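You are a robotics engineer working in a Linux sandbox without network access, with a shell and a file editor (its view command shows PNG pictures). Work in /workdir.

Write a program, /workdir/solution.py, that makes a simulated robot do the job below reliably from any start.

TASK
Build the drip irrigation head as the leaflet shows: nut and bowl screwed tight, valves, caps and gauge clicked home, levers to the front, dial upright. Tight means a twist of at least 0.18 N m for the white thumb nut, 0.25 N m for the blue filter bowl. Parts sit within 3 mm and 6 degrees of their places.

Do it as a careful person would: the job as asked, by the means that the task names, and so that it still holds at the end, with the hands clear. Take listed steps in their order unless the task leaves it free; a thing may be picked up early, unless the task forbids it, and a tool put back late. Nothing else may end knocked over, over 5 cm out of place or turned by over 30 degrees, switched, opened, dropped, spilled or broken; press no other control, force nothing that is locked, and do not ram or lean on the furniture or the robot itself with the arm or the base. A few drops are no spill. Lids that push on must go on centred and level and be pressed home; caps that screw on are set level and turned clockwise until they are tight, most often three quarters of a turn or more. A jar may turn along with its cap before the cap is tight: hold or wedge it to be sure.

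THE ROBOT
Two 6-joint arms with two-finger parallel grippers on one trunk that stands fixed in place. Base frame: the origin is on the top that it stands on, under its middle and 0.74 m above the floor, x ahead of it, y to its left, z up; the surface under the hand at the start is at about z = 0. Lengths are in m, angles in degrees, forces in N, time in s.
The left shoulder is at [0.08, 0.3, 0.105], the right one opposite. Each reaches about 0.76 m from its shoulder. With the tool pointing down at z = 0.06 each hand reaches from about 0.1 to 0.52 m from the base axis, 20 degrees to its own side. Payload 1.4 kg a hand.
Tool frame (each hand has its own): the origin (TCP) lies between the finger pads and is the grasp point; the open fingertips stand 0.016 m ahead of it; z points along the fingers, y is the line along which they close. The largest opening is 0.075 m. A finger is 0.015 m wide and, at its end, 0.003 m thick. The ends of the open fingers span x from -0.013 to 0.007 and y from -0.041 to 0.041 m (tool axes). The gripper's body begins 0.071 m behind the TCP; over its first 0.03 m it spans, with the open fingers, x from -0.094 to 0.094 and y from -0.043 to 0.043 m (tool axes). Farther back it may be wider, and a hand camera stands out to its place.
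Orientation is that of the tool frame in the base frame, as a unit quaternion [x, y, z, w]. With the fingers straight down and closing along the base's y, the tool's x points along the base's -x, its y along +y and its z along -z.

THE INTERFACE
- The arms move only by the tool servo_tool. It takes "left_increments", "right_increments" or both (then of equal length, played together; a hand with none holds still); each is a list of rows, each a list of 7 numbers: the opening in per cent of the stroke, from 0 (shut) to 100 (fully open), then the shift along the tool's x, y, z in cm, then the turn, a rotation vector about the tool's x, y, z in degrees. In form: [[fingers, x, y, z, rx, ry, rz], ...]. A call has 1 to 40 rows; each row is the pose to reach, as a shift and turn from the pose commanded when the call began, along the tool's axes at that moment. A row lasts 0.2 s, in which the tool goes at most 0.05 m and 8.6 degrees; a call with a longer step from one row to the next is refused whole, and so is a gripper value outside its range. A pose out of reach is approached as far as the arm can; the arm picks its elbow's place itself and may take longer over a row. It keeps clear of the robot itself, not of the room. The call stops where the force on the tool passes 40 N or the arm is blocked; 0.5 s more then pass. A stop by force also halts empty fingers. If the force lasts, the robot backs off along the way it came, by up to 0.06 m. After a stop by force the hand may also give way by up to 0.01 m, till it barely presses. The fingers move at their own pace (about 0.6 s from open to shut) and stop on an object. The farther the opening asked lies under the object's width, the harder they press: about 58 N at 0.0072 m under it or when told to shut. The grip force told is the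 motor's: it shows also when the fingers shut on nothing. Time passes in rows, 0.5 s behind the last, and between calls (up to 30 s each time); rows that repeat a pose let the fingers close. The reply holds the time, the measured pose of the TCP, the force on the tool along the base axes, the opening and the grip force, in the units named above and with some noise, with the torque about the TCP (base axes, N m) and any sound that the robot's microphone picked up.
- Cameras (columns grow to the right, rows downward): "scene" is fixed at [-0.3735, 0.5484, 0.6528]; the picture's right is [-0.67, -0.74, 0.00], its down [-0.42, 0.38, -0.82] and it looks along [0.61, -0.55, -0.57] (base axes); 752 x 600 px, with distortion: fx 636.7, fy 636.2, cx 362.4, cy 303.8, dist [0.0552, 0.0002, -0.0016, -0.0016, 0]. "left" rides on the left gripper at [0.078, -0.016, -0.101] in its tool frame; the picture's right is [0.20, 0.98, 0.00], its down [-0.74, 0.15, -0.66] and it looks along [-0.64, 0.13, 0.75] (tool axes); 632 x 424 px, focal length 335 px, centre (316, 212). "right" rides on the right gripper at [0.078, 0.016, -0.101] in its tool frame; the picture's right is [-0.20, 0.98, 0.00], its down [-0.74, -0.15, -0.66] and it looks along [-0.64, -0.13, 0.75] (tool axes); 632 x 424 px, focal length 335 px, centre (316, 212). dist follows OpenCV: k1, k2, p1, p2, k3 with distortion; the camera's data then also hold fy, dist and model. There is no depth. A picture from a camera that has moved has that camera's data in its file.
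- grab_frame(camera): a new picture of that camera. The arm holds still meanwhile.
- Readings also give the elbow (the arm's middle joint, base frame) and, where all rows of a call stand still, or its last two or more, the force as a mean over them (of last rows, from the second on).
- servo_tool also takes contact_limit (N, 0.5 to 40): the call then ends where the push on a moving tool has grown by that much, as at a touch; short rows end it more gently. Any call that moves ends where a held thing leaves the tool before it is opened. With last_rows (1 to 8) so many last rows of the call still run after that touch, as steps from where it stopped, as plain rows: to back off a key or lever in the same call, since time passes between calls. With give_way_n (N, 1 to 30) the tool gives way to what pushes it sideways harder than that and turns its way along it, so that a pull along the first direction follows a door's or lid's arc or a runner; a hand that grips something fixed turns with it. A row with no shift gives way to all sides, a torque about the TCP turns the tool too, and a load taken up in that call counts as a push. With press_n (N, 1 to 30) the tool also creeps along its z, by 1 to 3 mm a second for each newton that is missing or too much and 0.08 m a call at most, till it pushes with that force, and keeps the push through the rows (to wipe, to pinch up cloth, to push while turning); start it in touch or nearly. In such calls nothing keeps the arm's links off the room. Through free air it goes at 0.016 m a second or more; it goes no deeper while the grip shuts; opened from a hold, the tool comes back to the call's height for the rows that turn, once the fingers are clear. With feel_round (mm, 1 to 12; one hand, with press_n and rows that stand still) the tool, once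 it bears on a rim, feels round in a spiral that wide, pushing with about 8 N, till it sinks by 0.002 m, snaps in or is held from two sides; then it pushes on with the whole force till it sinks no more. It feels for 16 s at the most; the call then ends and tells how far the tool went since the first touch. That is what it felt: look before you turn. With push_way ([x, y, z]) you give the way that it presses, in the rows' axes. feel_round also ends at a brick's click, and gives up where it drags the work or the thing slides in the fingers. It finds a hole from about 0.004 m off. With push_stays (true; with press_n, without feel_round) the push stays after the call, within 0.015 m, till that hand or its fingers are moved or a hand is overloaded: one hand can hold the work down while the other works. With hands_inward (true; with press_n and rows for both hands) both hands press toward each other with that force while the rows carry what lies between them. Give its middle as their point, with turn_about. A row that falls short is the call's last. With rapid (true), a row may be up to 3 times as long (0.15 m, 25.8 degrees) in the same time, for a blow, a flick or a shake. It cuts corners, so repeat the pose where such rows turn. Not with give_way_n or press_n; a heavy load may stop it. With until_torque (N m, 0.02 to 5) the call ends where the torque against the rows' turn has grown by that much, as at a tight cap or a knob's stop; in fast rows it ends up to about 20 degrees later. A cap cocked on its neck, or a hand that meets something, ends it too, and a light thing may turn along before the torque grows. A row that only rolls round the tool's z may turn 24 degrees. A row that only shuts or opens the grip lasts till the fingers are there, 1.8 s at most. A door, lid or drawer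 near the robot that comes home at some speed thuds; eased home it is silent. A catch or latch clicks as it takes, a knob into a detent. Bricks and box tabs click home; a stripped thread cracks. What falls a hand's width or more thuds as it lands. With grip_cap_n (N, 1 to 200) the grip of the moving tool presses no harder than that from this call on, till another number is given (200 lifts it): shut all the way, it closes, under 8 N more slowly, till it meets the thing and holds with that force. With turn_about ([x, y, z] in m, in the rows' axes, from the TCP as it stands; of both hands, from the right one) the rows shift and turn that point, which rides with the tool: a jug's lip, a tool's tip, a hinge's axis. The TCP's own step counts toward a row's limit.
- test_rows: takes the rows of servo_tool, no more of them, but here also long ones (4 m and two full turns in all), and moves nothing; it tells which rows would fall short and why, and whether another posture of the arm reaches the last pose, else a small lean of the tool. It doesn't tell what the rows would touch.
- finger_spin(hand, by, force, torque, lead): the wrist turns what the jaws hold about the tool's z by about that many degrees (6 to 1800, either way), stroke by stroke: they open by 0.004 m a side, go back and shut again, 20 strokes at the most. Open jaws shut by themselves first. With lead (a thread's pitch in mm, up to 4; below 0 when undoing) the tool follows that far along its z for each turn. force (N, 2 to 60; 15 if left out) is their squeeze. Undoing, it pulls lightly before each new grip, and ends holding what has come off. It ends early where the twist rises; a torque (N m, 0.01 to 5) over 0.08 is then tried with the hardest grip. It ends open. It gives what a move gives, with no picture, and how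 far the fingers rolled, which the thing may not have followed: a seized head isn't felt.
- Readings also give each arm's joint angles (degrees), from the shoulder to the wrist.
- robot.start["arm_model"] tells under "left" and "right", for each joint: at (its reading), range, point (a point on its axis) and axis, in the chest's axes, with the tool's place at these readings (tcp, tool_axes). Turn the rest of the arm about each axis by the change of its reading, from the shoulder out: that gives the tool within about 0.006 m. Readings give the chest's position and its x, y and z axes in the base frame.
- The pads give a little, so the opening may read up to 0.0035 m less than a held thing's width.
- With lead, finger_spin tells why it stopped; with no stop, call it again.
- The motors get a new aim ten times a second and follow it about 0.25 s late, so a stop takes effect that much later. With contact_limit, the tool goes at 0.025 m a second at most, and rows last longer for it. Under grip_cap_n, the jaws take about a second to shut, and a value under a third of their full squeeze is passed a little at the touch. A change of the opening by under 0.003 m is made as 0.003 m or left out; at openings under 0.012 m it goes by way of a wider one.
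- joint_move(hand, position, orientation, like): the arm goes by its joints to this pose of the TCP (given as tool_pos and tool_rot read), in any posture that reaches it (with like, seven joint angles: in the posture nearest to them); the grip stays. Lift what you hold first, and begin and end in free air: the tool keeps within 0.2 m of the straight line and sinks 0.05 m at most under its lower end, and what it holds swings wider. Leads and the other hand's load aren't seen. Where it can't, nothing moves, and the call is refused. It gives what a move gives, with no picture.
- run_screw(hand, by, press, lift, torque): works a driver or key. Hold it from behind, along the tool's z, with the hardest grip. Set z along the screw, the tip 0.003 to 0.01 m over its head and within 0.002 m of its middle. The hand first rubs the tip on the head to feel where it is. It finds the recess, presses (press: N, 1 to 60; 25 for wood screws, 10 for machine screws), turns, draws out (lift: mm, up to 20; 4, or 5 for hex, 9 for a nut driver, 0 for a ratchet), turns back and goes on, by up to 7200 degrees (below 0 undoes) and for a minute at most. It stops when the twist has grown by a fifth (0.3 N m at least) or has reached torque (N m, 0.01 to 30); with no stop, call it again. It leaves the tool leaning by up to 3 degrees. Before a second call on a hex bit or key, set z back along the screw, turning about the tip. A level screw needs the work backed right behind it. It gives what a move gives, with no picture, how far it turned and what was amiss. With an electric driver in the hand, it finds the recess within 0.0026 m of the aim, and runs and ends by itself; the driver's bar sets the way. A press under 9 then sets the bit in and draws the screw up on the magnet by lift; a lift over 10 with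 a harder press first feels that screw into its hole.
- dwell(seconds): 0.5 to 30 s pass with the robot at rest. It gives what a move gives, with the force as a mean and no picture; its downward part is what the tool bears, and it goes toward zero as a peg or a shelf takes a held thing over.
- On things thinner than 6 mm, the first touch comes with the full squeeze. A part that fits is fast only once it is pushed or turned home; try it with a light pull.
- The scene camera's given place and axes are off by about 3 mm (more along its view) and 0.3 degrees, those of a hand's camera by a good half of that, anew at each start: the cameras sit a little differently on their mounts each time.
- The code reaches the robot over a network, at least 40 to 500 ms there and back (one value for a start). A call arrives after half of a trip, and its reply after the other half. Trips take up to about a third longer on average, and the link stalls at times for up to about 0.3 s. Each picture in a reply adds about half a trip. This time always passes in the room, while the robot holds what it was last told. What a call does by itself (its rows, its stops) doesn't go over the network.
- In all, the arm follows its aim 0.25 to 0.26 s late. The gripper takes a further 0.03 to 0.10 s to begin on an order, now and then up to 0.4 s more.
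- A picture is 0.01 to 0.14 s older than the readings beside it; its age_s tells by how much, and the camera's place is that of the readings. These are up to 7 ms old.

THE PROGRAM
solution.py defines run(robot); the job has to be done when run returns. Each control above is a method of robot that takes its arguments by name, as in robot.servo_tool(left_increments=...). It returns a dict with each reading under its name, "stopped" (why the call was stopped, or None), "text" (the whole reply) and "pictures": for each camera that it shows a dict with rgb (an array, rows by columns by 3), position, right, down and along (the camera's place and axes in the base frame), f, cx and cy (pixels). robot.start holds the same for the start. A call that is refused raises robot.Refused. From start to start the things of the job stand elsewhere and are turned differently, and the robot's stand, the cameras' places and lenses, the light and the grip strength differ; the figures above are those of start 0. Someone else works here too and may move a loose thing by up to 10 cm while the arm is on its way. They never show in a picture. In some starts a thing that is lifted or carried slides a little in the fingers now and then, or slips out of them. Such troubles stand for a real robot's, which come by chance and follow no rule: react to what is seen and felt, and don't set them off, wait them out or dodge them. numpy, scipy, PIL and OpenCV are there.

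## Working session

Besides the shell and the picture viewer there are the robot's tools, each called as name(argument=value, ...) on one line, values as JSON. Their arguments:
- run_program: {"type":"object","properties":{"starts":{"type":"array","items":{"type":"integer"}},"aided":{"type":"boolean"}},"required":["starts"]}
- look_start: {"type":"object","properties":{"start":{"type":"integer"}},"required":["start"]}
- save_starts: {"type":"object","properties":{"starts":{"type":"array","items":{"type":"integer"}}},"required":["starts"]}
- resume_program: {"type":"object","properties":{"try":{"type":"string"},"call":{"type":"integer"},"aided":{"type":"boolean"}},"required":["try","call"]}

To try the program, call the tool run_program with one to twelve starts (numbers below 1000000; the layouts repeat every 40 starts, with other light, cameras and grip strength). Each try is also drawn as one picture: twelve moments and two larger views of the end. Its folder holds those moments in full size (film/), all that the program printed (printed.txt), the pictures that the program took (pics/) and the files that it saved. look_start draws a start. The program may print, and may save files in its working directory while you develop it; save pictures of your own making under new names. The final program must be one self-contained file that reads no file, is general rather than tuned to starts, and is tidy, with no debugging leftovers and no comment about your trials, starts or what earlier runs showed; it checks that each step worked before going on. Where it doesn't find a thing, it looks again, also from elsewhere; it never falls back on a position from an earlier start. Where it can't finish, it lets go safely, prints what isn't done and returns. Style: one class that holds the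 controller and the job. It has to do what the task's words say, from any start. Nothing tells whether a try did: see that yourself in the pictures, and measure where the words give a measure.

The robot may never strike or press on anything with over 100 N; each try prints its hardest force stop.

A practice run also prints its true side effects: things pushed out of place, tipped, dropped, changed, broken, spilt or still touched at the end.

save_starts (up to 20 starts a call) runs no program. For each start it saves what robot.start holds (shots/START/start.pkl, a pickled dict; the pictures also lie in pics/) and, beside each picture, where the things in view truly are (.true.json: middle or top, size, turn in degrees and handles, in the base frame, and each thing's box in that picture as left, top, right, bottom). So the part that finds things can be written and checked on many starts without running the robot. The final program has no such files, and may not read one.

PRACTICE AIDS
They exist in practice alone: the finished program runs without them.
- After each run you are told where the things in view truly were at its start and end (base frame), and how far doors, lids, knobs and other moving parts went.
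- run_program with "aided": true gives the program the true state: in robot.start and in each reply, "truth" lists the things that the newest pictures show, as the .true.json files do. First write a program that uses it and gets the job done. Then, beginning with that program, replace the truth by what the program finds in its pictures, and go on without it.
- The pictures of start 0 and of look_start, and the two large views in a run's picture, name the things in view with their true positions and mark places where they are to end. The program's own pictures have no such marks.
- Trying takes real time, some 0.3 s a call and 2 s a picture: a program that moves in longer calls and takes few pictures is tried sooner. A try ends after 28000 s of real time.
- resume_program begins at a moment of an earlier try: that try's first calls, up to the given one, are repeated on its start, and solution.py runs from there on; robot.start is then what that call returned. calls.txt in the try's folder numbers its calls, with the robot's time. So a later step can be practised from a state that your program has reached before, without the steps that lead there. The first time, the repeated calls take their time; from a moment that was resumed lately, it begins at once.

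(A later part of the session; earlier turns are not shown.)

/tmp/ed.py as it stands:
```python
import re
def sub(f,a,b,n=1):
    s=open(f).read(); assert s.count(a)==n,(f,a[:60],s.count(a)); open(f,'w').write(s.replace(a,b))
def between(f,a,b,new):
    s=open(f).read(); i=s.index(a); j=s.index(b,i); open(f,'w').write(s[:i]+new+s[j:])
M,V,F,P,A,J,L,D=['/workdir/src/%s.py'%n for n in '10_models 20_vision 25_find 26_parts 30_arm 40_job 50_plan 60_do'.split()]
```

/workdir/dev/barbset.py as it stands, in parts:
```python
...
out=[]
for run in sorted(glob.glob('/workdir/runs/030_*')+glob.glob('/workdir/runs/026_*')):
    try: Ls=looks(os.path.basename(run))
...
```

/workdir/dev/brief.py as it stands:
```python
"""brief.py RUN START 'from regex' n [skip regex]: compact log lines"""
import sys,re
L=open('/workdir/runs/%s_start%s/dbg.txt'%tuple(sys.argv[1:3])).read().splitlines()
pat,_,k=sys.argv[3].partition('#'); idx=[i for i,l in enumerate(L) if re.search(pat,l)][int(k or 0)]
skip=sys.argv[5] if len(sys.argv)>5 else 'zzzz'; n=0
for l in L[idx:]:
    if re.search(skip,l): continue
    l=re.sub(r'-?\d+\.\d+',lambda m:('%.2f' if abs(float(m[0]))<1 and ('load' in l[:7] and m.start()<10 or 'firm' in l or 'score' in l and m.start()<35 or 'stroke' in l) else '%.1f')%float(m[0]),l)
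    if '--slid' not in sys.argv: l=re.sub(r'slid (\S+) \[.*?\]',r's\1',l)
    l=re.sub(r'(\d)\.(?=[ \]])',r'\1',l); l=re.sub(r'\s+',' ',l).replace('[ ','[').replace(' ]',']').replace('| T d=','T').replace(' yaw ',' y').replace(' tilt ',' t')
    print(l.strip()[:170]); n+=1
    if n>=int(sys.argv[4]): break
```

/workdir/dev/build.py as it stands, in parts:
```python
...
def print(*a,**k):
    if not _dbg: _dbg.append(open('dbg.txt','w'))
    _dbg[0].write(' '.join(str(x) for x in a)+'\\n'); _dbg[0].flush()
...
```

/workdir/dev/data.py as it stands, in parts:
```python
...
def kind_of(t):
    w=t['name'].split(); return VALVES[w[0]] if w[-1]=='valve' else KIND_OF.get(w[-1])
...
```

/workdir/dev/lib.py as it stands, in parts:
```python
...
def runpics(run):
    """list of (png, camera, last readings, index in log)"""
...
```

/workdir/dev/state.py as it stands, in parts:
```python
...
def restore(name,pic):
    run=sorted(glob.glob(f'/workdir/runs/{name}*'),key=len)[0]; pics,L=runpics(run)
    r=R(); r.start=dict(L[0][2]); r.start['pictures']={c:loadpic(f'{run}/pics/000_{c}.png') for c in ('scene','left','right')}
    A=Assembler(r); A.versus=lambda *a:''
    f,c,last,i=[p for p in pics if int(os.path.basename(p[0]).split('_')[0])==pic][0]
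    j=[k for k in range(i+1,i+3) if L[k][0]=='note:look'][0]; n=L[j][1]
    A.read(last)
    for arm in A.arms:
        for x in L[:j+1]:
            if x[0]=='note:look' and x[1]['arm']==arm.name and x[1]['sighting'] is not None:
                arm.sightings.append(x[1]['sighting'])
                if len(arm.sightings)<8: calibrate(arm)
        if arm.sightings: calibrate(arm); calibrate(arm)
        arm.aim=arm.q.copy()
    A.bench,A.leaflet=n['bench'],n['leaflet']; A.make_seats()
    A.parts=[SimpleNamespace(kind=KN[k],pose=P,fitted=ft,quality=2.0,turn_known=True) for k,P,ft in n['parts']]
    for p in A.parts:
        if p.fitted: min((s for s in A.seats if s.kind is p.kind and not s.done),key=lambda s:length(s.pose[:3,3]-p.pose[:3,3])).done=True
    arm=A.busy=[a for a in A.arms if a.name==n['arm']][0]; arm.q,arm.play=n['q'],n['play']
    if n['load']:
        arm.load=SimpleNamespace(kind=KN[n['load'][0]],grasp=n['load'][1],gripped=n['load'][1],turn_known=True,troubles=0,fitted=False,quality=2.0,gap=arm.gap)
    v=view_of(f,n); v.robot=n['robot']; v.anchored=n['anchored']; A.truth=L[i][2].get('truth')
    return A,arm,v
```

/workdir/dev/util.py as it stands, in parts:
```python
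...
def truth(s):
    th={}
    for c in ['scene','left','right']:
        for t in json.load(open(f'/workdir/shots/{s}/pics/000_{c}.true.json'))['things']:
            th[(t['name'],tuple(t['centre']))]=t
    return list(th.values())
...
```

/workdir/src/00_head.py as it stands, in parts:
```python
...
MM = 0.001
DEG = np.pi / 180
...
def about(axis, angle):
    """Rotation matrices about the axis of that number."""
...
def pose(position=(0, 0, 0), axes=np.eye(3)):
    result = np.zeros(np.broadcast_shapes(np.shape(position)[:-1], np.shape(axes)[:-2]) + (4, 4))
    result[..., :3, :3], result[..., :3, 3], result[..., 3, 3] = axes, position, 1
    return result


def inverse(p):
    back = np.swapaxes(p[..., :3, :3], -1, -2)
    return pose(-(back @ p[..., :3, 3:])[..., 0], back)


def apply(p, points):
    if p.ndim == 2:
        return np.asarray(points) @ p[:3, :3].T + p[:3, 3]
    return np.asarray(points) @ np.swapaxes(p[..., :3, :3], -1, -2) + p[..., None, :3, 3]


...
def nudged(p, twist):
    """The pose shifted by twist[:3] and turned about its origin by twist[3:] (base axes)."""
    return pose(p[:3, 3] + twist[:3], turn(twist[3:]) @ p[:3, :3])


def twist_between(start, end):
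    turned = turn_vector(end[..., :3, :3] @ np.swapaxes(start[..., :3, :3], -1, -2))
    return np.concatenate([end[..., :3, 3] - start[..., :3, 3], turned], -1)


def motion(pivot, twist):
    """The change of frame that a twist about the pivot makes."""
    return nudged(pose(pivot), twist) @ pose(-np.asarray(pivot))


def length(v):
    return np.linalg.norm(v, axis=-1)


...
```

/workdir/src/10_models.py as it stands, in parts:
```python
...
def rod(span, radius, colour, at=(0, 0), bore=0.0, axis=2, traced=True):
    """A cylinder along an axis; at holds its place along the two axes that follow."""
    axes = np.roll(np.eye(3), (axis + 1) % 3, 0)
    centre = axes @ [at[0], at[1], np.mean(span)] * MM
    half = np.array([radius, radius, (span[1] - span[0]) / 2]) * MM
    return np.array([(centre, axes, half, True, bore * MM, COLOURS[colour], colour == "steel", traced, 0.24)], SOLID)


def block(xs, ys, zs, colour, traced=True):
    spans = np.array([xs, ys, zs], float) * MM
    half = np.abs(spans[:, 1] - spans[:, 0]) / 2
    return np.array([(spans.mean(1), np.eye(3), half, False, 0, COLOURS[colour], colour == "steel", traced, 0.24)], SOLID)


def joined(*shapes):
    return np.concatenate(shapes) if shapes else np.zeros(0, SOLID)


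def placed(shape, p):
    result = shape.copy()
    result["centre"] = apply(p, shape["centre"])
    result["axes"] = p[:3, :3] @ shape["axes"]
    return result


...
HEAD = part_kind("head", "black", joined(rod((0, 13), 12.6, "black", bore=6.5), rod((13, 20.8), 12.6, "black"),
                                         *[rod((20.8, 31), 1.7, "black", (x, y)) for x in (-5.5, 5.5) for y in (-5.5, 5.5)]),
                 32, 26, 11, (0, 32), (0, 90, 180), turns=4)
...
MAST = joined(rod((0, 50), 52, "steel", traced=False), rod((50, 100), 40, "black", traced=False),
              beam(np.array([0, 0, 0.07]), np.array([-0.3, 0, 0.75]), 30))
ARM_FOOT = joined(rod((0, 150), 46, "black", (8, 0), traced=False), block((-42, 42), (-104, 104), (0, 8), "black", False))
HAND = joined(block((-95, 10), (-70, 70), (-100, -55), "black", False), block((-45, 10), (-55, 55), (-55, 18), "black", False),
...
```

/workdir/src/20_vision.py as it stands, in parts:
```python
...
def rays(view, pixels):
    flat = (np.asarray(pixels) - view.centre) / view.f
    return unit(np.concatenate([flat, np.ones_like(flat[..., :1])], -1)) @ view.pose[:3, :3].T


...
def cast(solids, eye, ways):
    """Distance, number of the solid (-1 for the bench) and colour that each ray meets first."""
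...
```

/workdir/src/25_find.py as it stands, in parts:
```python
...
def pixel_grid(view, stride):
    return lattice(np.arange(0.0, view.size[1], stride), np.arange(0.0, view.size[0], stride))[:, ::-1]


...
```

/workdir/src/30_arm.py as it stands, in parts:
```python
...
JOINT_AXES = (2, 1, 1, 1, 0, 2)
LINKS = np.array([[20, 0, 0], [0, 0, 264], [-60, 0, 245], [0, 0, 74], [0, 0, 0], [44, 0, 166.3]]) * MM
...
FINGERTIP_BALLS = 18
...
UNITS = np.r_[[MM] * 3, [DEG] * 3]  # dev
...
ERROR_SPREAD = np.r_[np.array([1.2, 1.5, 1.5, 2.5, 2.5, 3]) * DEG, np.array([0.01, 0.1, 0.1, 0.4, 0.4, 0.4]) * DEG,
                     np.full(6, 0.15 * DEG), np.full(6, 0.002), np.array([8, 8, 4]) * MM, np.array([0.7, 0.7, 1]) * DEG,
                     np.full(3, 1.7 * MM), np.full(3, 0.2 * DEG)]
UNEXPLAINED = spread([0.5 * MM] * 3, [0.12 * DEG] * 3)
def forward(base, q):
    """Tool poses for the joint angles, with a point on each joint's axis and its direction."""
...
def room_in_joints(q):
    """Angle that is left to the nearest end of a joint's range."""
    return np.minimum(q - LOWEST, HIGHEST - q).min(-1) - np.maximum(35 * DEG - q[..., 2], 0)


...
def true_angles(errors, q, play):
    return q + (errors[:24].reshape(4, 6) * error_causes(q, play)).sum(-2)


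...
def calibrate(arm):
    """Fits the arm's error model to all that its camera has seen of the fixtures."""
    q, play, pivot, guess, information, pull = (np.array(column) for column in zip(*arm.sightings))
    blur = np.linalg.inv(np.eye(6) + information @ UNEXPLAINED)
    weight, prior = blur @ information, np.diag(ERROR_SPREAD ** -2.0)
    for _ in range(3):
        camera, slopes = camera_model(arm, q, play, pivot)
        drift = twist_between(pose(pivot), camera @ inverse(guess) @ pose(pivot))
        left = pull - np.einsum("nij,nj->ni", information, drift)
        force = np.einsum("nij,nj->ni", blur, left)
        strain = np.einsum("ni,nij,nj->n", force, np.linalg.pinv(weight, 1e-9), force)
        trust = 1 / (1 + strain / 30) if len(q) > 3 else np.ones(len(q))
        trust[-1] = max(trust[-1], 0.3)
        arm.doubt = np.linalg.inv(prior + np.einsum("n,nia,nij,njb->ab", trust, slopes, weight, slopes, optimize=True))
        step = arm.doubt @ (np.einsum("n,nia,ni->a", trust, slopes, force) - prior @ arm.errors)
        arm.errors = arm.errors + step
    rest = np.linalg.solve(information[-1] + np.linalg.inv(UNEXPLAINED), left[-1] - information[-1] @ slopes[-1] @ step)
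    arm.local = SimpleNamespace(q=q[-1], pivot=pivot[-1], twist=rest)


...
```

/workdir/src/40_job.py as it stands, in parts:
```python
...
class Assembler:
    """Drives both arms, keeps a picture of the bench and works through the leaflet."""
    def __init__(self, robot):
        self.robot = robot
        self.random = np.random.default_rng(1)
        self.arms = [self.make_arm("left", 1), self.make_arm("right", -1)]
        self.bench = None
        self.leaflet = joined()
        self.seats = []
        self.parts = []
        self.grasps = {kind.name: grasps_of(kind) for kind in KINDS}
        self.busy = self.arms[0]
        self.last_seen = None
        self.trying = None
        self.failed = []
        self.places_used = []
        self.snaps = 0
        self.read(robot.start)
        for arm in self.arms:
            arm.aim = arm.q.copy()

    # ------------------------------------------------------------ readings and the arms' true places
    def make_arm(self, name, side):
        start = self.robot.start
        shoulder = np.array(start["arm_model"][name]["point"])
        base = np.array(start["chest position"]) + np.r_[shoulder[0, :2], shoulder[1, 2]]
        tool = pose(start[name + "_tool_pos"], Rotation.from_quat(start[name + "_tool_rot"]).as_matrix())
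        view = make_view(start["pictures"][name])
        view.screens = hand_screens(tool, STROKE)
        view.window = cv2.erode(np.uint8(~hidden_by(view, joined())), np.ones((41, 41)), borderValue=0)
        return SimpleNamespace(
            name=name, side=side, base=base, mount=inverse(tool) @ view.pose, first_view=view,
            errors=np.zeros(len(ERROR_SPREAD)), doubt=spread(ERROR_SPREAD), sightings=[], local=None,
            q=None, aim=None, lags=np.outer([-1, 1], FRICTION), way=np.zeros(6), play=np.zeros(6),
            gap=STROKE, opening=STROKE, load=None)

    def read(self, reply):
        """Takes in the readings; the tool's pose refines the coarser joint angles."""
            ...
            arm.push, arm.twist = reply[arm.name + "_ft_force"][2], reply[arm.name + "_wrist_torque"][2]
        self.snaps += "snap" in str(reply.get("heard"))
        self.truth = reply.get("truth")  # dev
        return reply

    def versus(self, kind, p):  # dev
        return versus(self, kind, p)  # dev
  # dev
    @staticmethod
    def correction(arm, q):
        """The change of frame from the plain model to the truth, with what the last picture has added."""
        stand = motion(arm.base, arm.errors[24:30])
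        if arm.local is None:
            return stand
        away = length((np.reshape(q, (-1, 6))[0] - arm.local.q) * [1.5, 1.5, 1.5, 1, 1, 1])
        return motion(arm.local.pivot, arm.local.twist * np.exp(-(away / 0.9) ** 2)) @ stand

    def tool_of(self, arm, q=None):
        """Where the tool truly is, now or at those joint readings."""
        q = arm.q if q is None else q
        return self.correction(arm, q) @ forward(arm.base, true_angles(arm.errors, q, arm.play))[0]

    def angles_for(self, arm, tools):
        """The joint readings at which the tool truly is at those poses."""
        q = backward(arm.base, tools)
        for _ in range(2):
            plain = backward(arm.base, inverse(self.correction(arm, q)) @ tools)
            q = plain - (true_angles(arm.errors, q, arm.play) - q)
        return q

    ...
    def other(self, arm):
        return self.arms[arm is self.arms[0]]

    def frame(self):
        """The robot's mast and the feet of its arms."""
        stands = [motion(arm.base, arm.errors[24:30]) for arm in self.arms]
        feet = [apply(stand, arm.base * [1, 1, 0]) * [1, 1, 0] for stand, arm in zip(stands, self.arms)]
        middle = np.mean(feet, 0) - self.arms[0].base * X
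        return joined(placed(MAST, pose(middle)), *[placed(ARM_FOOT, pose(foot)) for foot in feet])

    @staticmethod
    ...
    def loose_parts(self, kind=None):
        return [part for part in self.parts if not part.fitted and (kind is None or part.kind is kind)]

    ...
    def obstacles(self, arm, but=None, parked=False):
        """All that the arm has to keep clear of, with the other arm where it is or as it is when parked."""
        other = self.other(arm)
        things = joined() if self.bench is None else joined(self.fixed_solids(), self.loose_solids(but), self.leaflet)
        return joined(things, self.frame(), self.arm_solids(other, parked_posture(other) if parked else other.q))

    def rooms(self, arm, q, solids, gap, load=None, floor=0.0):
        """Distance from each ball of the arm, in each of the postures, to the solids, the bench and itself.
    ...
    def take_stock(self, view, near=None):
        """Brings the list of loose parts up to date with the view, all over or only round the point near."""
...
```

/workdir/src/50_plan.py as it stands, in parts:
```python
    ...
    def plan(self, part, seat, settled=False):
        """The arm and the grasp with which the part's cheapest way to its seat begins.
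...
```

View /tmp/o.png

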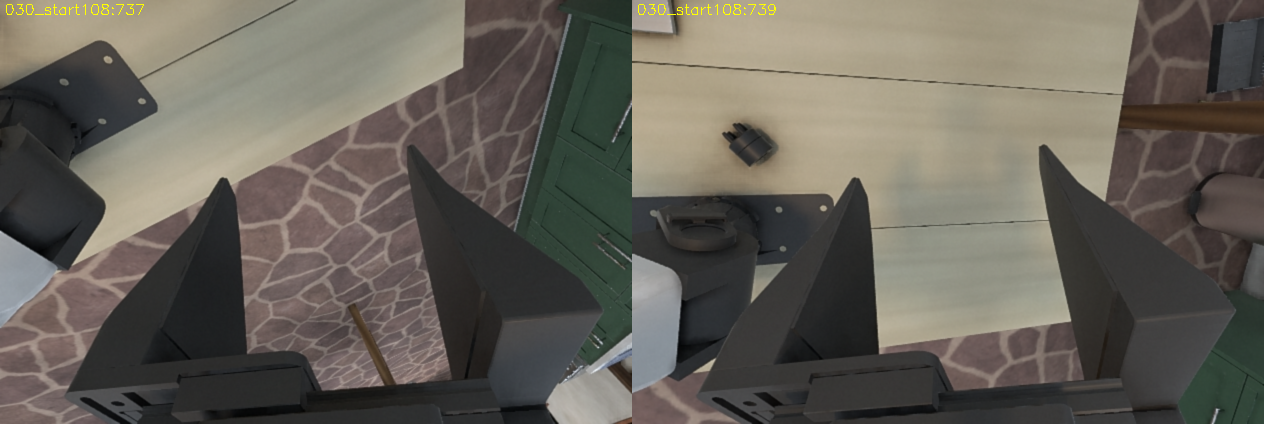

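```bash
cd /workdir/dev; export OMP_NUM_THREADS=1; cat > /tmp/t1.py <<'EOF'
import sys; sys.path.insert(0,'/workdir/dev')
from state import *
A,arm,v=restore('030_start108',739)
A.parts=[p for p in A.parts if p.fitted]
A.take_stock(v); p=A.loose_parts()[0]; print(p.pose[:3,3],p.pose[:3,2], arm.errors[24:27], arm.errors[:6]/DEG)
def table(tools,gap):
    q=A.angles_for(arm,tools); ro=A.rooms(arm,q,A.obstacles(arm,but=p,parked=True),gap,floor=-0.001)
    return room_in_joints(q)/DEG, ro[:,:FINGERTIP_BALLS].min(1)/MM, ro[:,FINGERTIP_BALLS:-1].min(1)/MM, ro[:,-1]/MM, q/DEG, ro[:,FINGERTIP_BALLS:-1].argmin(1)+FINGERTIP_BALLS
g,own=A.grasps['head']
for off in (0,15,-15,30,-30,45,-45):
    mid=apply(p.pose,HEAD.middle); P=motion(mid,np.r_[0,0,0,0,0,off*DEG])@p.pose
    tools=(P@g)[np.isfinite(own)]; idx=np.argwhere(np.isfinite(own)); keep=(tools[:,2,2]<-0.48)&(np.abs(tools[:,2,1])<0.3); tools=tools[keep]; idx=idx[keep]
    j,tip,body,guard,q,which=table(tools,0.038)
    m=np.min([j*3,tip+1,body,guard],0)
    for k in np.argsort(-m)[:2]: print(off,idx[k],'joint %.0f tip %.0f body %.0f(%d) guard %.0f'%(j[k],tip[k],body[k],which[k],guard[k]),q[k].round(0),'z',tools[k,:3,2].round(2),'x',tools[k,:3,0].round(2))
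EOF
python3 /tmp/t1.py; python3 - <<'EOF'
import sys; sys.path.insert(0,'/workdir/dev')
from data import *
for s in range(40):
    T=[t for t in truth(s) if kind_of(t)]
    d=[(min(np.hypot(t['centre'][0]-0.06,t['centre'][1]-y) for y in (0.3,-0.3)),t['name'],np.round(t['centre'],3),t['yaw'],t['tilt']) for t in T]
    d.sort(key=lambda x:x[0])
    if d[0][0]<0.125: print(s,[(round(x[0],3),x[1][-8:],x[2].tolist()[:2],x[3],x[4]) for x in d[:2]])
EOF
```

```text
[ 0.1345 -0.3415  0.0125] [0.7687 0.6395 0.0141] [ 0.0191  0.0024 -0.0032] [0.052  0.2428 0.7148 3.4605 0.9065 1.0649]
0 [ 1 48] joint 23 tip -3 body 1(45) guard 11 [  3.  -3. 143.  64.   3. -40.] z [-0.46 -0.09 -0.88] x [-0.63 -0.66  0.4 ]
0 [ 1 49] joint 23 tip -3 body 2(23) guard 7 [ -1.  -8. 144.  64.   1. -43.] z [-0.4  -0.03 -0.92] x [-0.67 -0.67  0.32]
15 [ 1 49] joint 23 tip -2 body -1(29) guard 1 [  8. -10. 146.  64.   4. -49.] z [-0.38 -0.14 -0.92] x [-0.48 -0.82  0.32]
15 [ 1 50] joint 23 tip -1 body -2(35) guard -1 [  4. -15. 147.  64.   2. -53.] z [-0.34 -0.06 -0.94] x [-0.51 -0.83  0.24]
-15 [ 8 73] joint 24 tip 3 body -1(51) guard 5 [-51.   1. 140.  63.  -8.  11.] z [-0.19  0.45 -0.87] x [-0.37  0.79  0.49]
-15 [ 1 52] joint 24 tip -3 body 0(23) guard 0 [-21. -20. 147.  63.  -7. -48.] z [-0.17  0.19 -0.97] x [-0.9  -0.44  0.07]
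30 [ 1 47] joint 23 tip -4 body -6(35) guard -1 [ 25.  -4. 148.  64.  10. -46.] z [-0.37 -0.38 -0.85] x [-0.19 -0.86  0.47]
30 [13 18] joint 21 tip -1 body -3(34) guard -6 [-40. -26. 148.  66.   9.  69.] z [-0.26  0.02 -0.97] x [ 0.32  0.94 -0.07]
-30 [ 7 73] joint 24 tip 1 body -1(51) guard 2 [-56. -20. 148.  60.  -7.  23.] z [-0.03  0.24 -0.97] x [-0.17  0.95  0.25]
-30 [ 1 53] joint 24 tip -1 body -1(51) guard -1 [-32. -25. 148.  62. -11. -43.] z [-0.03  0.24 -0.97] x [-0.99 -0.17 -0.01]
45 [13 16] joint 24 tip 1 body 5(22) guard 3 [-45. -19. 146.  63.   4.  51.] z [-0.23  0.12 -0.96] x [0.11 0.99 0.1 ]
45 [13 15] joint 24 tip 1 body 7(22) guard 1 [-49. -14. 145.  63.   2.  47.] z [-0.22  0.21 -0.95] x [0.13 0.97 0.18]
-45 [ 1 46] joint 21 tip 1 body -1(51) guard -6 [-21.  11. 136.  66.  -3. -22.] z [-0.54  0.25 -0.8 ] x [-0.84 -0.06  0.54]
-45 [ 1 45] joint 19 tip 1 body -6(45) guard -2 [-20.  16. 134.  68.  -2. -21.] z [-0.61  0.25 -0.75] x [-0.79 -0.09  0.61]
0 [(np.float64(0.108), 'let head', [0.16, -0.259], -105.0, 0), (np.float64(0.157), 'let head', [0.162, -0.18], -120.0, 0)]
2 [(np.float64(0.12), 'let head', [0.163, -0.239], 25.0, 90), (np.float64(0.143), 'ter pack', [0.045, 0.158], 131.0, 0)]
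4 [(np.float64(0.11), 'let head', [0.154, -0.358], -115.0, 0), (np.float64(0.157), 'ter pack', [0.127, 0.158], -79.0, 0)]
6 [(np.float64(0.114), 'let head', [0.174, -0.309], -84.0, 0), (np.float64(0.171), 'let head', [0.117, -0.461], -176.0, 90)]
11 [(np.float64(0.121), 'let head', [0.162, -0.234], -75.0, 0), (np.float64(0.127), 'let head', [0.186, -0.286], -75.0, 0)]
12 [(np.float64(0.119), 'ter pack', [0.165, 0.245], 21.0, 0), (np.float64(0.129), 'ter pack', [0.168, 0.371], 110.0, 0)]
15 [(np.float64(0.104), 'ter pack', [0.162, 0.281], 175.0, 0), (np.float64(0.141), 'ter pack', [0.128, 0.423], -158.0, 0)]
17 [(np.float64(0.107), 'ter pack', [0.121, 0.212], 105.0, 0), (np.float64(0.17), 'let head', [0.229, -0.281], -111.0, 0)]
21 [(np.float64(0.119), 'let head', [0.17, -0.254], -121.0, 0), (np.float64(0.163), 'let head', [0.147, -0.162], 6.0, 90)]
22 [(np.float64(0.094), 'let head', [0.152, -0.28], -153.0, 90), (np.float64(0.174), 'let head', [0.227, -0.349], -143.0, 90)]
23 [(np.float64(0.112), 'let head', [0.158, -0.245], -18.0, 90), (np.float64(0.162), 'let head', [0.216, -0.255], -16.0, 90)]
25 [(np.float64(0.111), 'let head', [0.162, -0.255], -72.0, 0), (np.float64(0.122), 'ter pack', [0.139, 0.207], -63.0, 0)]
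28 [(np.float64(0.089), 'let head', [0.143, -0.333], -139.0, 90), (np.float64(0.151), 'let head', [0.156, -0.416], -60.0, 0)]
32 [(np.float64(0.11), 'let head', [0.169, -0.314], -119.0, 0), (np.float64(0.146), 'ter pack', [0.119, 0.166], -135.0, 0)]
36 [(np.float64(0.111), 'let head', [0.168, -0.327], -78.0, 0), (np.float64(0.119), 'let head', [0.169, -0.253], 4.0, 90)]
37 [(np.float64(0.123), 'let head', [0.183, -0.299], -107.0, 0), (np.float64(0.158), 'let head', [0.172, -0.411], -101.0, 0)]
38 [(np.float64(0.089), 'let head', [0.148, -0.284], 97.0, 90), (np.float64(0.15), 'let head', [0.189, -0.376], -117.0, 0)]
39 [(np.float64(0.12), 'ter pack', [0.177, 0.273], -87.0, 0), (np.float64(0.155), 'let head', [0.187, -0.212], -12.0, 90)]
```

```bash
cd /workdir/dev; export OMP_NUM_THREADS=1; cat > /tmp/t1.py <<'EOF'
import sys; sys.path.insert(0,'/workdir/dev')
from state import *
ims=[]
for name,pic in (('030_start108',739),('030_start108',737)):
    A,arm,v=restore(name,pic); print(arm.errors[24:30]/UNITS,A.other(arm).errors[24:30]/UNITS,A.bench[:3,3],[t['centre'] for t in A.robot.start['truth'] if 'ring' in t['name']])
    fr=A.frame(); fr['traced']=True
    im=np.clip(v.image*1.3,0,255).astype(np.uint8)[:,:,::-1].copy()
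    d,w,c=cast(fr,v.pose[:3,3],rays(v,pixel_grid(v,1))); m=w.reshape(im.shape[:2])
    e=(m!=np.roll(m,1,0))|(m!=np.roll(m,1,1)); im[e]=(0,0,255); ims.append(im)
cv2.imwrite('/tmp/o.png',np.hstack(ims))
EOF
python3 /tmp/t1.py
```

```text
[19.0805  2.377  -3.2125  0.2438 -0.9387  0.0361] [15.2375  4.0843 -4.6693 -0.1311 -1.3258 -0.2391] [ 0.2726 -0.0676  0.    ] [[0.25, 0.22, 0.015]]
[19.0805  2.377  -3.2125  0.2438 -0.9387  0.0361] [15.2375  4.0843 -4.6693 -0.1311 -1.3258 -0.2391] [ 0.2726 -0.0676  0.    ] [[0.25, 0.22, 0.015]]
```

View /tmp/o.png

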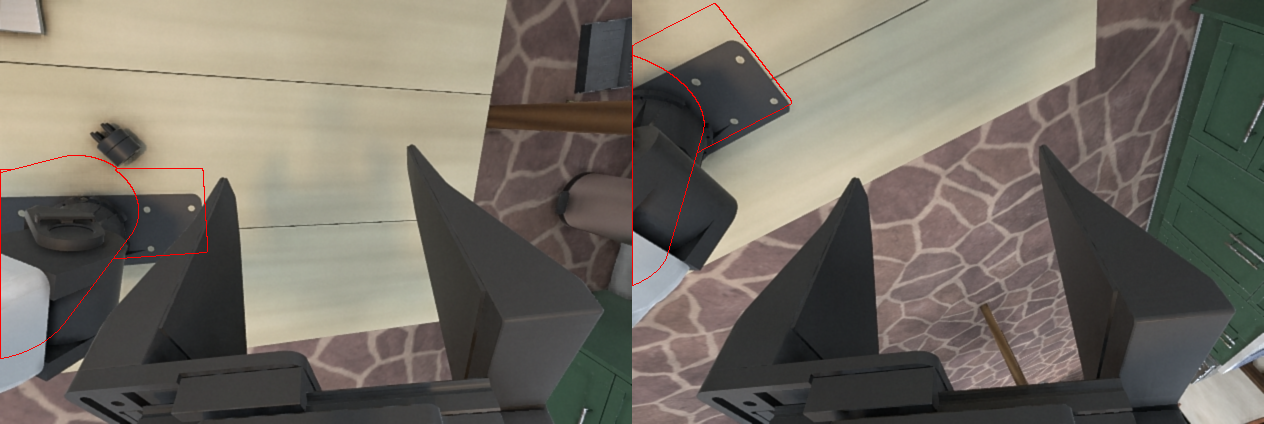

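```bash
cd /workdir/dev; export OMP_NUM_THREADS=1; cat > /tmp/t1.py <<'EOF'
import sys; sys.path.insert(0,'/workdir/dev')
from state import *
ims=[]
for run in sorted(glob.glob('/workdir/runs/030_*')):
    name=os.path.basename(run); pics,L=runpics(run); best=None
    for f,c,last,i in pics:
        n=[L[k][1] for k in range(i+1,min(i+3,len(L))) if L[k][0]=='note:look']
        if not n or c=='scene': continue
        n=n[0]; cam=n['camera']; p=np.array([0.098,(0.3 if c=='left' else -0.3),0.0]); loc=apply(inverse(cam),p)
        u=loc[:2]/loc[2]
        if loc[2]>0 and abs(u[0])<0.6 and -0.5<u[1]<-0.0 and cam[0,3]>0.1:
            sc=length(loc)
            if best is None or sc<best[0]: best=(sc,int(os.path.basename(f).split('_')[0]))
    lastpic=int(os.path.basename([p for p in pics if p[1]!='scene'][-1][0]).split('_')[0])
    A,arm,v=restore(name,lastpic); ring=[t['centre'] for t in A.robot.start['truth'] if 'ring' in t['name']]
    be=(A.bench[:2,3]-np.array(ring[0][:2])-[0.02,-0.29])/MM if ring else np.zeros(2)
    print(name,'bench err',be.round(1),*[(a.errors[24:30]/UNITS).round(1) for a in A.arms],best,flush=True)
    if best and len(ims)<6:
        B,arm,v=restore(name,best[1]); fr=A.frame()
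        im=np.clip(v.image*1.3,0,255).astype(np.uint8)[:,:,::-1].copy()
        for shape,col in ((fr,(0,0,255)),(joined(*[placed(ARM_FOOT,pose(a.base*[1,1,0]+np.r_[be*MM,0])) for a in A.arms]),(0,255,0))):
            shape=shape[~shape['round']]
            d,w,c=cast(shape,v.pose[:3,3],rays(v,pixel_grid(v,1))); m=w.reshape(im.shape[:2])
            e=(m!=np.roll(m,1,0))|(m!=np.roll(m,1,1)); im[e]=col
        cv2.putText(im,name,(5,15),0,0.5,(0,255,255)); ims.append(im)
while len(ims)%2: ims.append(0*ims[0])
cv2.imwrite('/tmp/o.png',np.vstack([np.hstack(ims[k:k+2]) for k in range(0,len(ims),2)]))
EOF
timeout 570 python3 /tmp/t1.py
```

```text
030_start100 bench err [ 8.  -6.7] [ 2.8 -6.9 -2.7  0.  -1.3 -0.1] [-6.1 -3.6 -1.3  0.1 -0.5  0. ] None
030_start102 bench err [-10.    0.6] [ 6.1  2.8 -4.3 -0.1 -1.5 -0.2] [-11.3   1.9  -2.2  -0.2  -0.9  -0. ] (np.float64(0.21447097662695144), 682)
030_start103 bench err [-6.7  2. ] [-11.3  -0.9  -2.1   0.   -0.8  -0.1] [-2.3  1.5 -1.8  0.  -1.3 -0. ] None
030_start107 bench err [-3.  -5.1] [-6.4 -4.7 -3.5  0.1 -1.   0. ] [13.4 -5.6 -4.8 -0.4 -1.  -0.1] None
030_start108 bench err [2.6 2.4] [15.2  4.1 -4.7 -0.1 -1.3 -0.2] [19.1  2.4 -3.2  0.2 -0.9  0. ] None
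030_start118 bench err [ 0.5 -0.1] [ 3.7 -1.  -4.1 -0.1 -1.3  0.1] [ 0.5  1.7 -1.1  0.2 -0.9  0.3] None
030_start84 bench err [4.8 5.4] [ 5.1  4.1 -2.4  0.2 -0.8  0.2] [20.4  6.8 -4.2  0.1 -0.8 -0. ] None
030_start90 bench err [-1.9  1.3] [-10.6   2.8  -1.    0.2  -1.4   0.1] [ 3.7  2.4 -1.7  0.  -1.4  0.3] None
030_start93 bench err [9.3 2.3] [21.1 -0.5 -3.3  0.  -0.4 -0.4] [-8.   3.5 -1.5  0.1 -1.1 -0. ] (np.float64(0.29465403628237463), 57)
030_start95 bench err [ 2.3 -2. ] [ 1.5 -6.5 -0.9 -0.  -0.6 -0.4] [16.8 -0.3 -2.4 -0.3 -0.6  0.4] (np.float64(0.19439283979793692), 164)
030_start97 bench err [-4.5 -0. ] [ 4.5  0.5 -4.9  0.2 -1.3  0.2] [-9.7 -4.2 -1.9 -0.1 -0.7 -0.2] None
030_start99 bench err [-12.9  -0.4] [-8.4 -0.2 -2.9 -0.2 -0.8 -0.1] [-23.7  -0.6  -1.   -0.6  -0.9  -0.3] None
```

View /tmp/o.png

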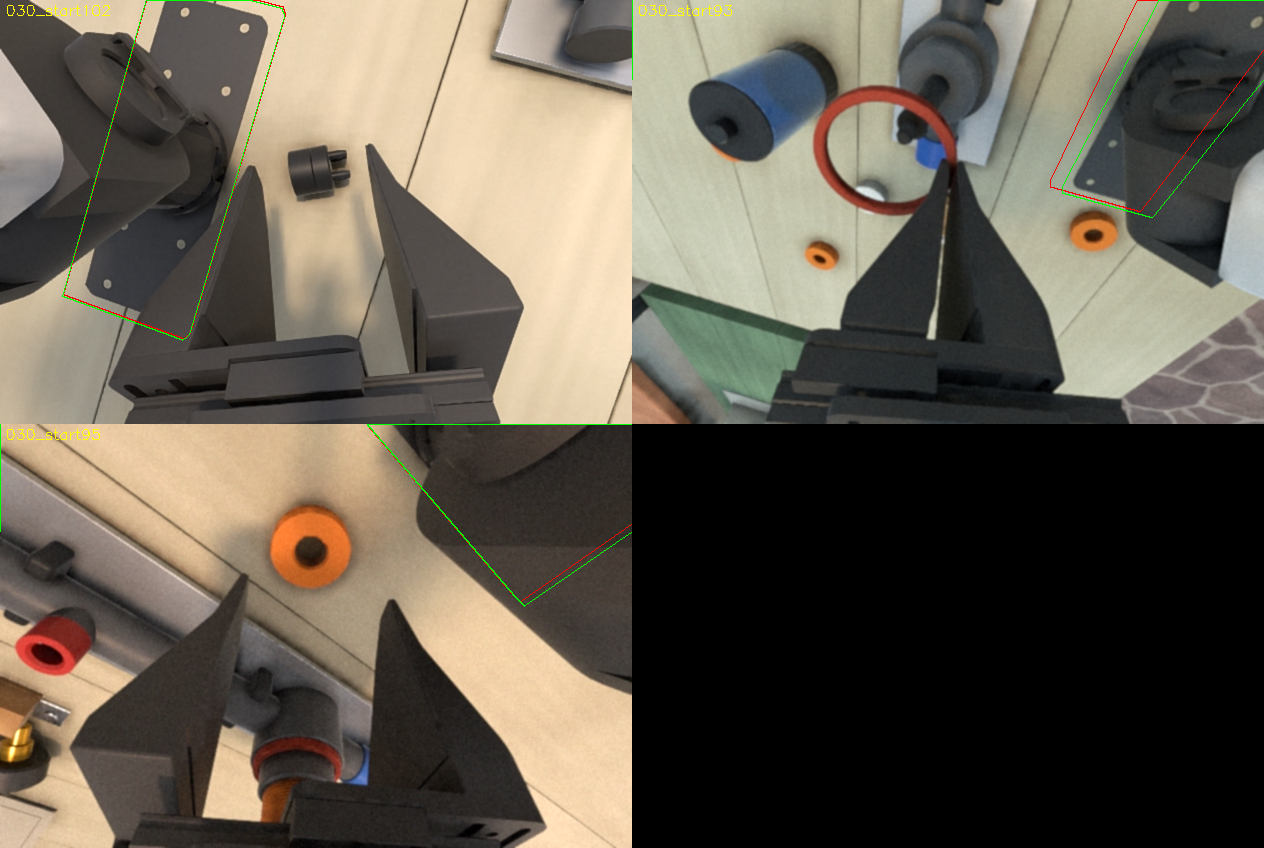

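```bash
cd /workdir/dev; export OMP_NUM_THREADS=1; cat > /tmp/t2.py <<'EOF'
import sys; sys.path.insert(0,'/workdir/dev')
from state import *
from scipy.optimize import least_squares
def fk(base,q,links):
    point,axes=np.broadcast_to(base,q.shape[:-1]+(3,)),np.eye(3)
    for j,ax in enumerate(JOINT_AXES):
        axes=axes@about(ax,q[...,j]); point=point+axes@links[j]
    return pose(point,axes)
for name,side in (('030_start108',1),('030_start84',1),('030_start93',0),('030_start93',1),('030_start107',1)):
    run=glob.glob('/workdir/runs/'+name)[0]; pics,L=runpics(run)
    A,_,v=restore(name,int(os.path.basename([p for p in pics if p[1]!='scene'][-1][0]).split('_')[0])); arm=A.arms[side]
    q, play, pivot, guess, information, pull = (np.array(c) for c in zip(*arm.sightings))
    blur = np.linalg.inv(np.eye(6) + information @ UNEXPLAINED); W=blur@information
    meas=np.array([np.linalg.lstsq(i,p,rcond=1e-9)[0] for i,p in zip(information,pull)])
    ev,V=np.linalg.eigh((W+np.swapaxes(W,1,2))/2); S=np.sqrt(np.maximum(ev,0))[...,None]*np.swapaxes(V,1,2)
    def res(x,sig):
        e=x[:36]*sig[:36]; links=LINKS+(x[36:]*sig[36:]).reshape(6,3)
        cam=motion(arm.base,e[24:30])@fk(arm.base,true_angles(e,q,play),links)@nudged(arm.mount,e[30:])
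        drift=twist_between(pose(pivot),cam@inverse(guess)@pose(pivot))
        return np.r_[np.einsum('nij,nj->ni',S,meas-drift).ravel(),x]
    print(name,arm.name,len(q),'yaw range',np.percentile(q[:,0]/DEG,[0,10,90,100]).round())
    for nm,ls in (('none',0),('links',8)):
        sig=np.r_[ERROR_SPREAD,np.full(18,ls*MM)]; sig[-3:]=0
        r=least_squares(res,np.r_[arm.errors/ERROR_SPREAD,np.zeros(18)],args=(sig,),loss='soft_l1',f_scale=2,max_nfev=12)
        print(' ',nm,'cost %.0f'%r.cost,'stand',(r.x*sig)[24:30].__truediv__(UNITS).round(1),'zero',((r.x*sig)[:6]/DEG).round(1),'links',((r.x*sig)[36:51]/MM).round(1) if ls else '')
EOF
timeout 570 python3 /tmp/t2.py
```

```text
030_start108 right 45 yaw range [-44. -15.  52.  71.]
  none cost 72 stand [19.1  2.4 -3.2  0.2 -0.9  0. ] zero [0.1 0.2 0.7 3.4 0.9 1.1] links 
  links cost 69 stand [19.   2.5 -0.8  0.2 -1.   0. ] zero [0.  0.6 0.8 3.2 0.9 1. ] links [-1.4  0.1 -3.6 -1.6  0.1 -0.6 -1.2  0.1  0.1 -0.7  0.1 -1.7 -0.7 -0.5 -0.9]
030_start84 right 25 yaw range [-25.  -1.  66.  72.]
  none cost 48 stand [20.4  6.8 -4.   0.1 -0.8 -0. ] zero [-0.   0.1  0.5  3.4  0.7  0.8] links 
  links cost 47 stand [20.3  6.6 -0.6  0.1 -0.8 -0. ] zero [-0.   0.3  0.5  3.   0.7  0.8] links [ 0.9  0.  -2.5 -1.2  0.  -0.1 -2.5  0.  -1.1  0.1  0.   1.7  0.1  0.   1.2]
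030_start93 left 51 yaw range [-83. -59.  10.  61.]
  none cost 102 stand [21.1 -0.5 -3.2  0.  -0.5 -0.4] zero [-0.5 -0.1  0.3  2.4 -2.8 -2.2] links 
  links cost 95 stand [21.  -0.3 -0.7 -0.  -0.4 -0.3] zero [-0.5  0.1  0.3  2.1 -2.8 -2.1] links [-0.7  0.1 -3.  -1.4  0.1 -0.4 -2.   0.1 -1.8 -1.2  0.1  0.5 -1.2 -1.6 -2.3]
030_start93 right 15 yaw range [27. 44. 80. 85.]
  none cost 33 stand [-8.1  3.4 -1.5  0.1 -1.1 -0. ] zero [-0.   0.5 -0.2 -3.5  0.6 -0.2] links 
  links cost 30 stand [-7.1  4.2 -0.  -0.  -1.  -0.1] zero [-0.1 -0.1 -0.5 -2.8  0.6 -0.2] links [-1.3  0.   0.1  2.4  0.  -1.4  2.7  0.   0.4 -0.1  0.   1.7 -0.1  0.6 -1.3]
030_start107 right 32 yaw range [-26.   2.  53.  70.]
  none cost 67 stand [13.5 -5.6 -4.8 -0.4 -1.  -0.1] zero [-0.1  0.4 -0.1  4.2 -0.6  1.4] links 
  links cost 64 stand [13.2 -5.3 -1.  -0.4 -1.1 -0.1] zero [-0.1  0.5  0.6  3.5 -0.7  1.5] links [-0.7 -0.1 -4.4 -0.2 -0.1 -1.  -3.2 -0.1  0.1 -0.  -0.1 -1.8 -0.  -0.6  0.3]
```

```bash
cd /workdir/dev; export OMP_NUM_THREADS=1; cat > /tmp/t1.py <<'EOF'
import sys; sys.path.insert(0,'/workdir/dev')
from state import *
out=[]
for run in sorted(glob.glob('/workdir/runs/030_*')+glob.glob('/workdir/runs/027_*')):
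    name=os.path.basename(run); pics,L=runpics(run)
    if len(pics)<40: continue
    A,arm,v=restore(name,int(os.path.basename([p for p in pics if p[1]!='scene'][-1][0]).split('_')[0])); ring=[t['centre'] for t in A.robot.start['truth'] if 'ring' in t['name']]
    if not ring: continue
    be=(A.bench[:2,3]-np.array(ring[0][:2])-[0.02,-0.29])/MM
    B=Assembler(A.robot); d=[]
    for a,b in zip(A.arms,B.arms):
        a.local=None; a.play=0*a.play
        d.append([(A.tool_of(a,q)[:2,3]-forward(a.base,q)[0][:2,3])/MM for q in (b.q,np.array([0,25,76,79,0,0])*DEG)])
    d=np.array(d); print(name,be.round(1),(d[:,0]-be).round(1).tolist(),(d[:,1]-be).round(1).tolist(),flush=True)
EOF
timeout 570 python3 /tmp/t1.py
```

```text
030_start100 [ 8.  -6.7] [[-0.8, -1.3], [-4.0, 0.6]] [[-0.8, -1.3], [-4.1, 0.6]]
030_start102 [-10.    0.6] [[-1.9, 1.4], [1.0, -0.2]] [[-1.9, 1.2], [1.1, -0.2]]
030_start103 [-6.7  2. ] [[0.8, 1.3], [-1.2, -0.3]] [[0.8, 1.4], [-1.3, -0.2]]
030_start107 [-3.  -5.1] [[-0.3, -0.3], [-0.8, 1.0]] [[-0.3, -0.3], [-1.0, 1.1]]
030_start108 [2.6 2.4] [[1.0, 1.1], [-0.9, -1.6]] [[1.0, 1.0], [-1.1, -1.4]]
030_start118 [ 0.5 -0.1] [[-1.8, 0.9], [0.3, -0.3]] [[-1.8, 0.9], [0.2, -0.3]]
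030_start84 [4.8 5.4] [[-0.7, -0.7], [-0.3, -0.3]] [[-0.7, -0.7], [-0.4, -0.1]]
030_start90 [-1.9  1.3] [[-1.1, 0.4], [0.2, 0.4]] [[-1.1, 0.4], [0.1, 0.4]]
030_start93 [9.3 2.3] [[-0.2, -1.6], [-3.4, -0.9]] [[-0.3, -1.7], [-3.3, -1.0]]
030_start95 [ 2.3 -2. ] [[-0.5, -0.6], [-0.7, 0.8]] [[-0.4, -0.6], [-0.8, 0.9]]
030_start97 [-4.5 -0. ] [[-1.7, -0.9], [0.5, 0.6]] [[-1.8, -1.0], [0.5, 0.6]]
030_start99 [-12.9  -0.4] [[-0.5, 0.9], [-0.4, 1.4]] [[-0.5, 0.8], [-0.3, 1.2]]
```

```bash
cd /workdir; cat > /tmp/e3.py <<'EOF'
exec(open('/tmp/ed.py').read())
between(J,'''    def frame(self):''','''    @staticmethod
    def arm_solids''','''    def frame(self):
        """The robot's mast and the feet of its arms. They stand as far off as the hands are in their first posture."""
        shift = np.mean([self.tool_of(arm, arm.home) - forward(arm.base, arm.home)[0] for arm in self.arms], 0)[:3, 3]
        feet = [placed(ARM_FOOT, pose(arm.base * [1, 1, 0])) for arm in self.arms]
        return placed(joined(MAST, *feet), pose(shift * [1, 1, 0]))

''')
sub(J,'            arm.aim = arm.q.copy()\n','            arm.aim, arm.home = arm.q.copy(), arm.q.copy()\n')
sub(J,'q=None, aim=None, lags','q=None, aim=None, home=None, lags')
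sub(M,'''rod((0, 150), 46, "black", (8, 0), traced=False), block((-42, 42), (-104, 104), (0, 8), "black", False))''','''rod((0, 150), 40, "black", traced=False), block((-38, 38), (-103, 103), (0, 8), "black", False))''')
EOF
python3 /tmp/e3.py; cd dev; export OMP_NUM_THREADS=1; cat > /tmp/t1.py <<'EOF'
import sys; sys.path.insert(0,'/workdir/dev')
from state import *
ims=[]
for name,pic in (('030_start108',739),('030_start108',737),('030_start102',682),('030_start93',57)):
    A,arm,v=restore(name,pic)
    im=np.clip(v.image*1.3,0,255).astype(np.uint8)[:,:,::-1].copy()
    for fr,col in ((A.frame(),(0,0,255)),(A.arm_solids(arm,arm.q)[:1],(0,255,0))):
        d,w,c=cast(fr,v.pose[:3,3],rays(v,pixel_grid(v,1))); m=w.reshape(im.shape[:2])
        e=(m!=np.roll(m,1,0))|(m!=np.roll(m,1,1)); im[e]=col
    ims.append(im)
cv2.imwrite('/tmp/o.png',np.vstack([np.hstack(ims[:2]),np.hstack(ims[2:])]))
EOF
python3 /tmp/t1.py
```

```text
(no output)
```

View /tmp/o.png

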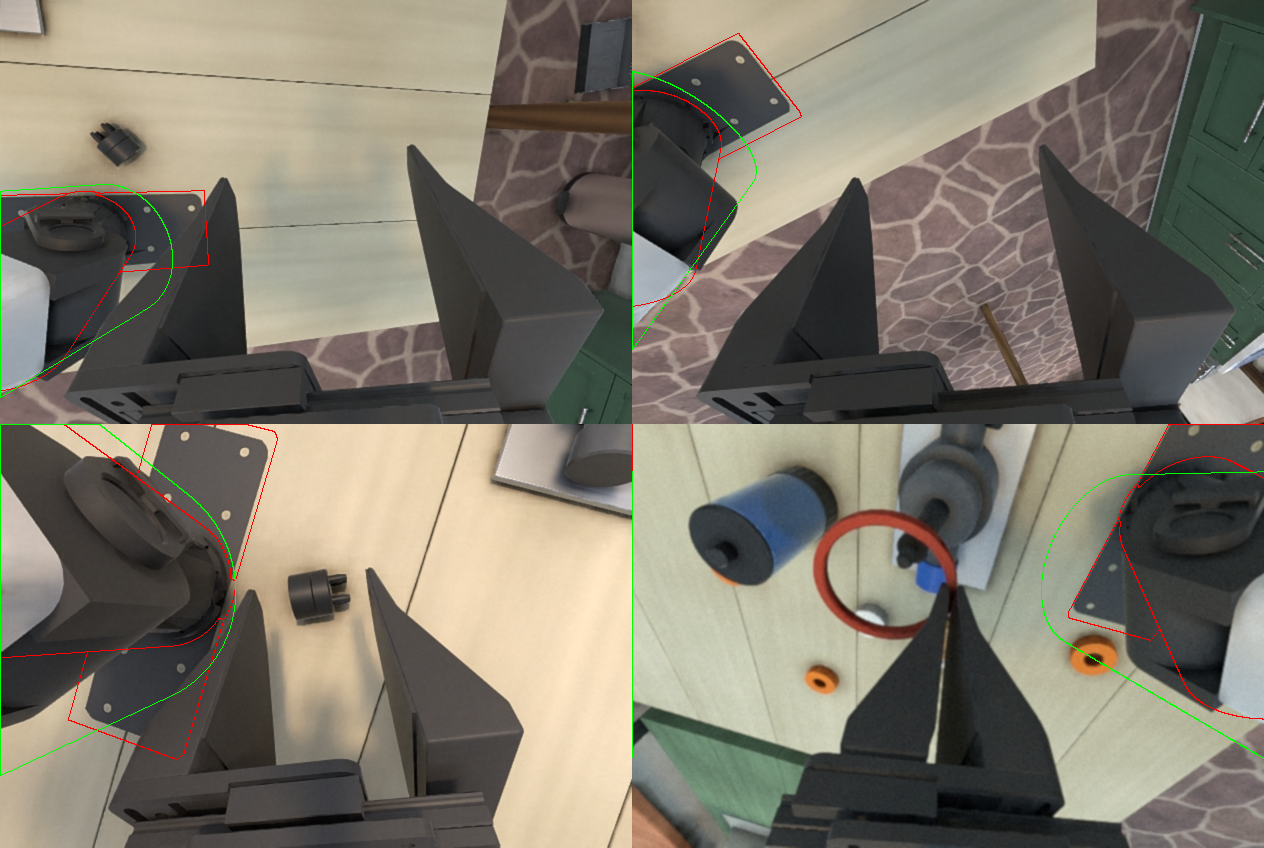

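```bash
cd /workdir/dev; export OMP_NUM_THREADS=1; cat > /tmp/t1.py <<'EOF'
import sys; sys.path.insert(0,'/workdir/dev')
from state import *
A,arm,v=restore('030_start108',739)
A.parts=[p for p in A.parts if p.fitted]
A.take_stock(v); p=A.loose_parts()[0]; print(p.pose[:3,3],p.pose[:3,2])
seat=[s for s in A.seats if not s.done][0]; pl=A.plan(p,seat); print(pl.cost,(p.pose@pl.grasp)[:3,2])
def table(tools,gap):
    q=A.angles_for(arm,tools); ro=A.rooms(arm,q,A.obstacles(arm,but=p,parked=True),gap,floor=-0.001)
    return room_in_joints(q)/DEG, ro[:,:FINGERTIP_BALLS].min(1)/MM, ro[:,FINGERTIP_BALLS:-1].min(1)/MM, ro[:,-1]/MM, q/DEG, ro[:,FINGERTIP_BALLS:-1].argmin(1)+FINGERTIP_BALLS
g,own=A.grasps['head']
for off in (0,):
    mid=apply(p.pose,HEAD.middle); P=motion(mid,np.r_[0,0,0,0,0,off*DEG])@p.pose
    tools=(P@g)[np.isfinite(own)]; idx=np.argwhere(np.isfinite(own)); keep=(tools[:,2,2]<-0.48)&(np.abs(tools[:,2,1])<0.3); tools=tools[keep]; idx=idx[keep]
    j,tip,body,guard,q,which=table(tools,0.038)
    m=np.min([j*3,tip+1,body,guard],0)
    for k in np.argsort(-m)[:5]: print(off,idx[k],'joint %.0f tip %.0f body %.0f(%d) guard %.0f'%(j[k],tip[k],body[k],which[k],guard[k]),q[k].round(0),'z',tools[k,:3,2].round(2),'x',tools[k,:3,0].round(2))
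EOF
python3 /tmp/t1.py; python3 ../dev/names.py | head -3; cd ..;  python3 dev/brief.py 030 103 'head#2' 120 | cut -c1-150 | grep -n -B8 -A6 '!.*force' | head -40
```

```text
[ 0.1345 -0.3415  0.0125] [0.7687 0.6395 0.0141]
20.61315848138834 [-0.4007 -0.033  -0.9156]
0 [ 1 50] joint 23 tip 2 body 15(45) guard 4 [ -4. -12. 145.  64.  -1. -47.] z [-0.34  0.03 -0.94] x [-0.7  -0.67  0.24]
0 [ 1 49] joint 23 tip 1 body 6(45) guard 7 [ -1.  -8. 144.  64.   1. -43.] z [-0.4  -0.03 -0.92] x [-0.67 -0.67  0.32]
0 [ 1 48] joint 23 tip 1 body 1(45) guard 11 [  3.  -3. 143.  64.   3. -40.] z [-0.46 -0.09 -0.88] x [-0.63 -0.66  0.4 ]
0 [ 1 51] joint 23 tip 2 body 12(35) guard 0 [ -9. -17. 146.  64.  -3. -51.] z [-0.28  0.08 -0.96] x [-0.73 -0.66  0.15]
0 [ 1 52] joint 23 tip 2 body 9(35) guard -3 [-14. -21. 147.  64.  -6. -55.] z [-0.21  0.14 -0.97] x [-0.75 -0.65  0.07]
unused local code in edge_scores
unused local gain in edge_scores
unused local level in wrong_end
62-to spare [288.3 -358.0 12.6] lean 3
63-down [-1.5 -0.1 0.7 -0.3 -0.0 0.6] 8.3 T[-1 -0 0] y101 t91 z -2
64-Trouble: the right arm fell short.
65-Trouble: the right arm fell short.
66-seen head q 4.5 turn_known True T[1 -0 -1] y85 t89 z -2
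67-plan right 12.5 lean 44 change [2.2 -3.4 2.5 6.7 -1.3 -1.5]
68-Trouble: the robot refused a move (it found no way there; nothing moved).
69-Trouble: the robot refused a move (it found no way there; nothing moved).
70:! 1313.4 stopped in row 4 (right hand): the force on the tool passed its limit at 40 N (the readings are from after the stop); the commanded pose is n
71-Trouble: the right arm was held up on its way.
72-Trouble: the right arm fell short.
73-Trouble: the right arm fell short.
74-GAVE UP head
75-== head t 1325 cpu 63 wall 1762
76-seen head q 3.8 turn_known True T[2 0 -0] y91 t90 z -3
```

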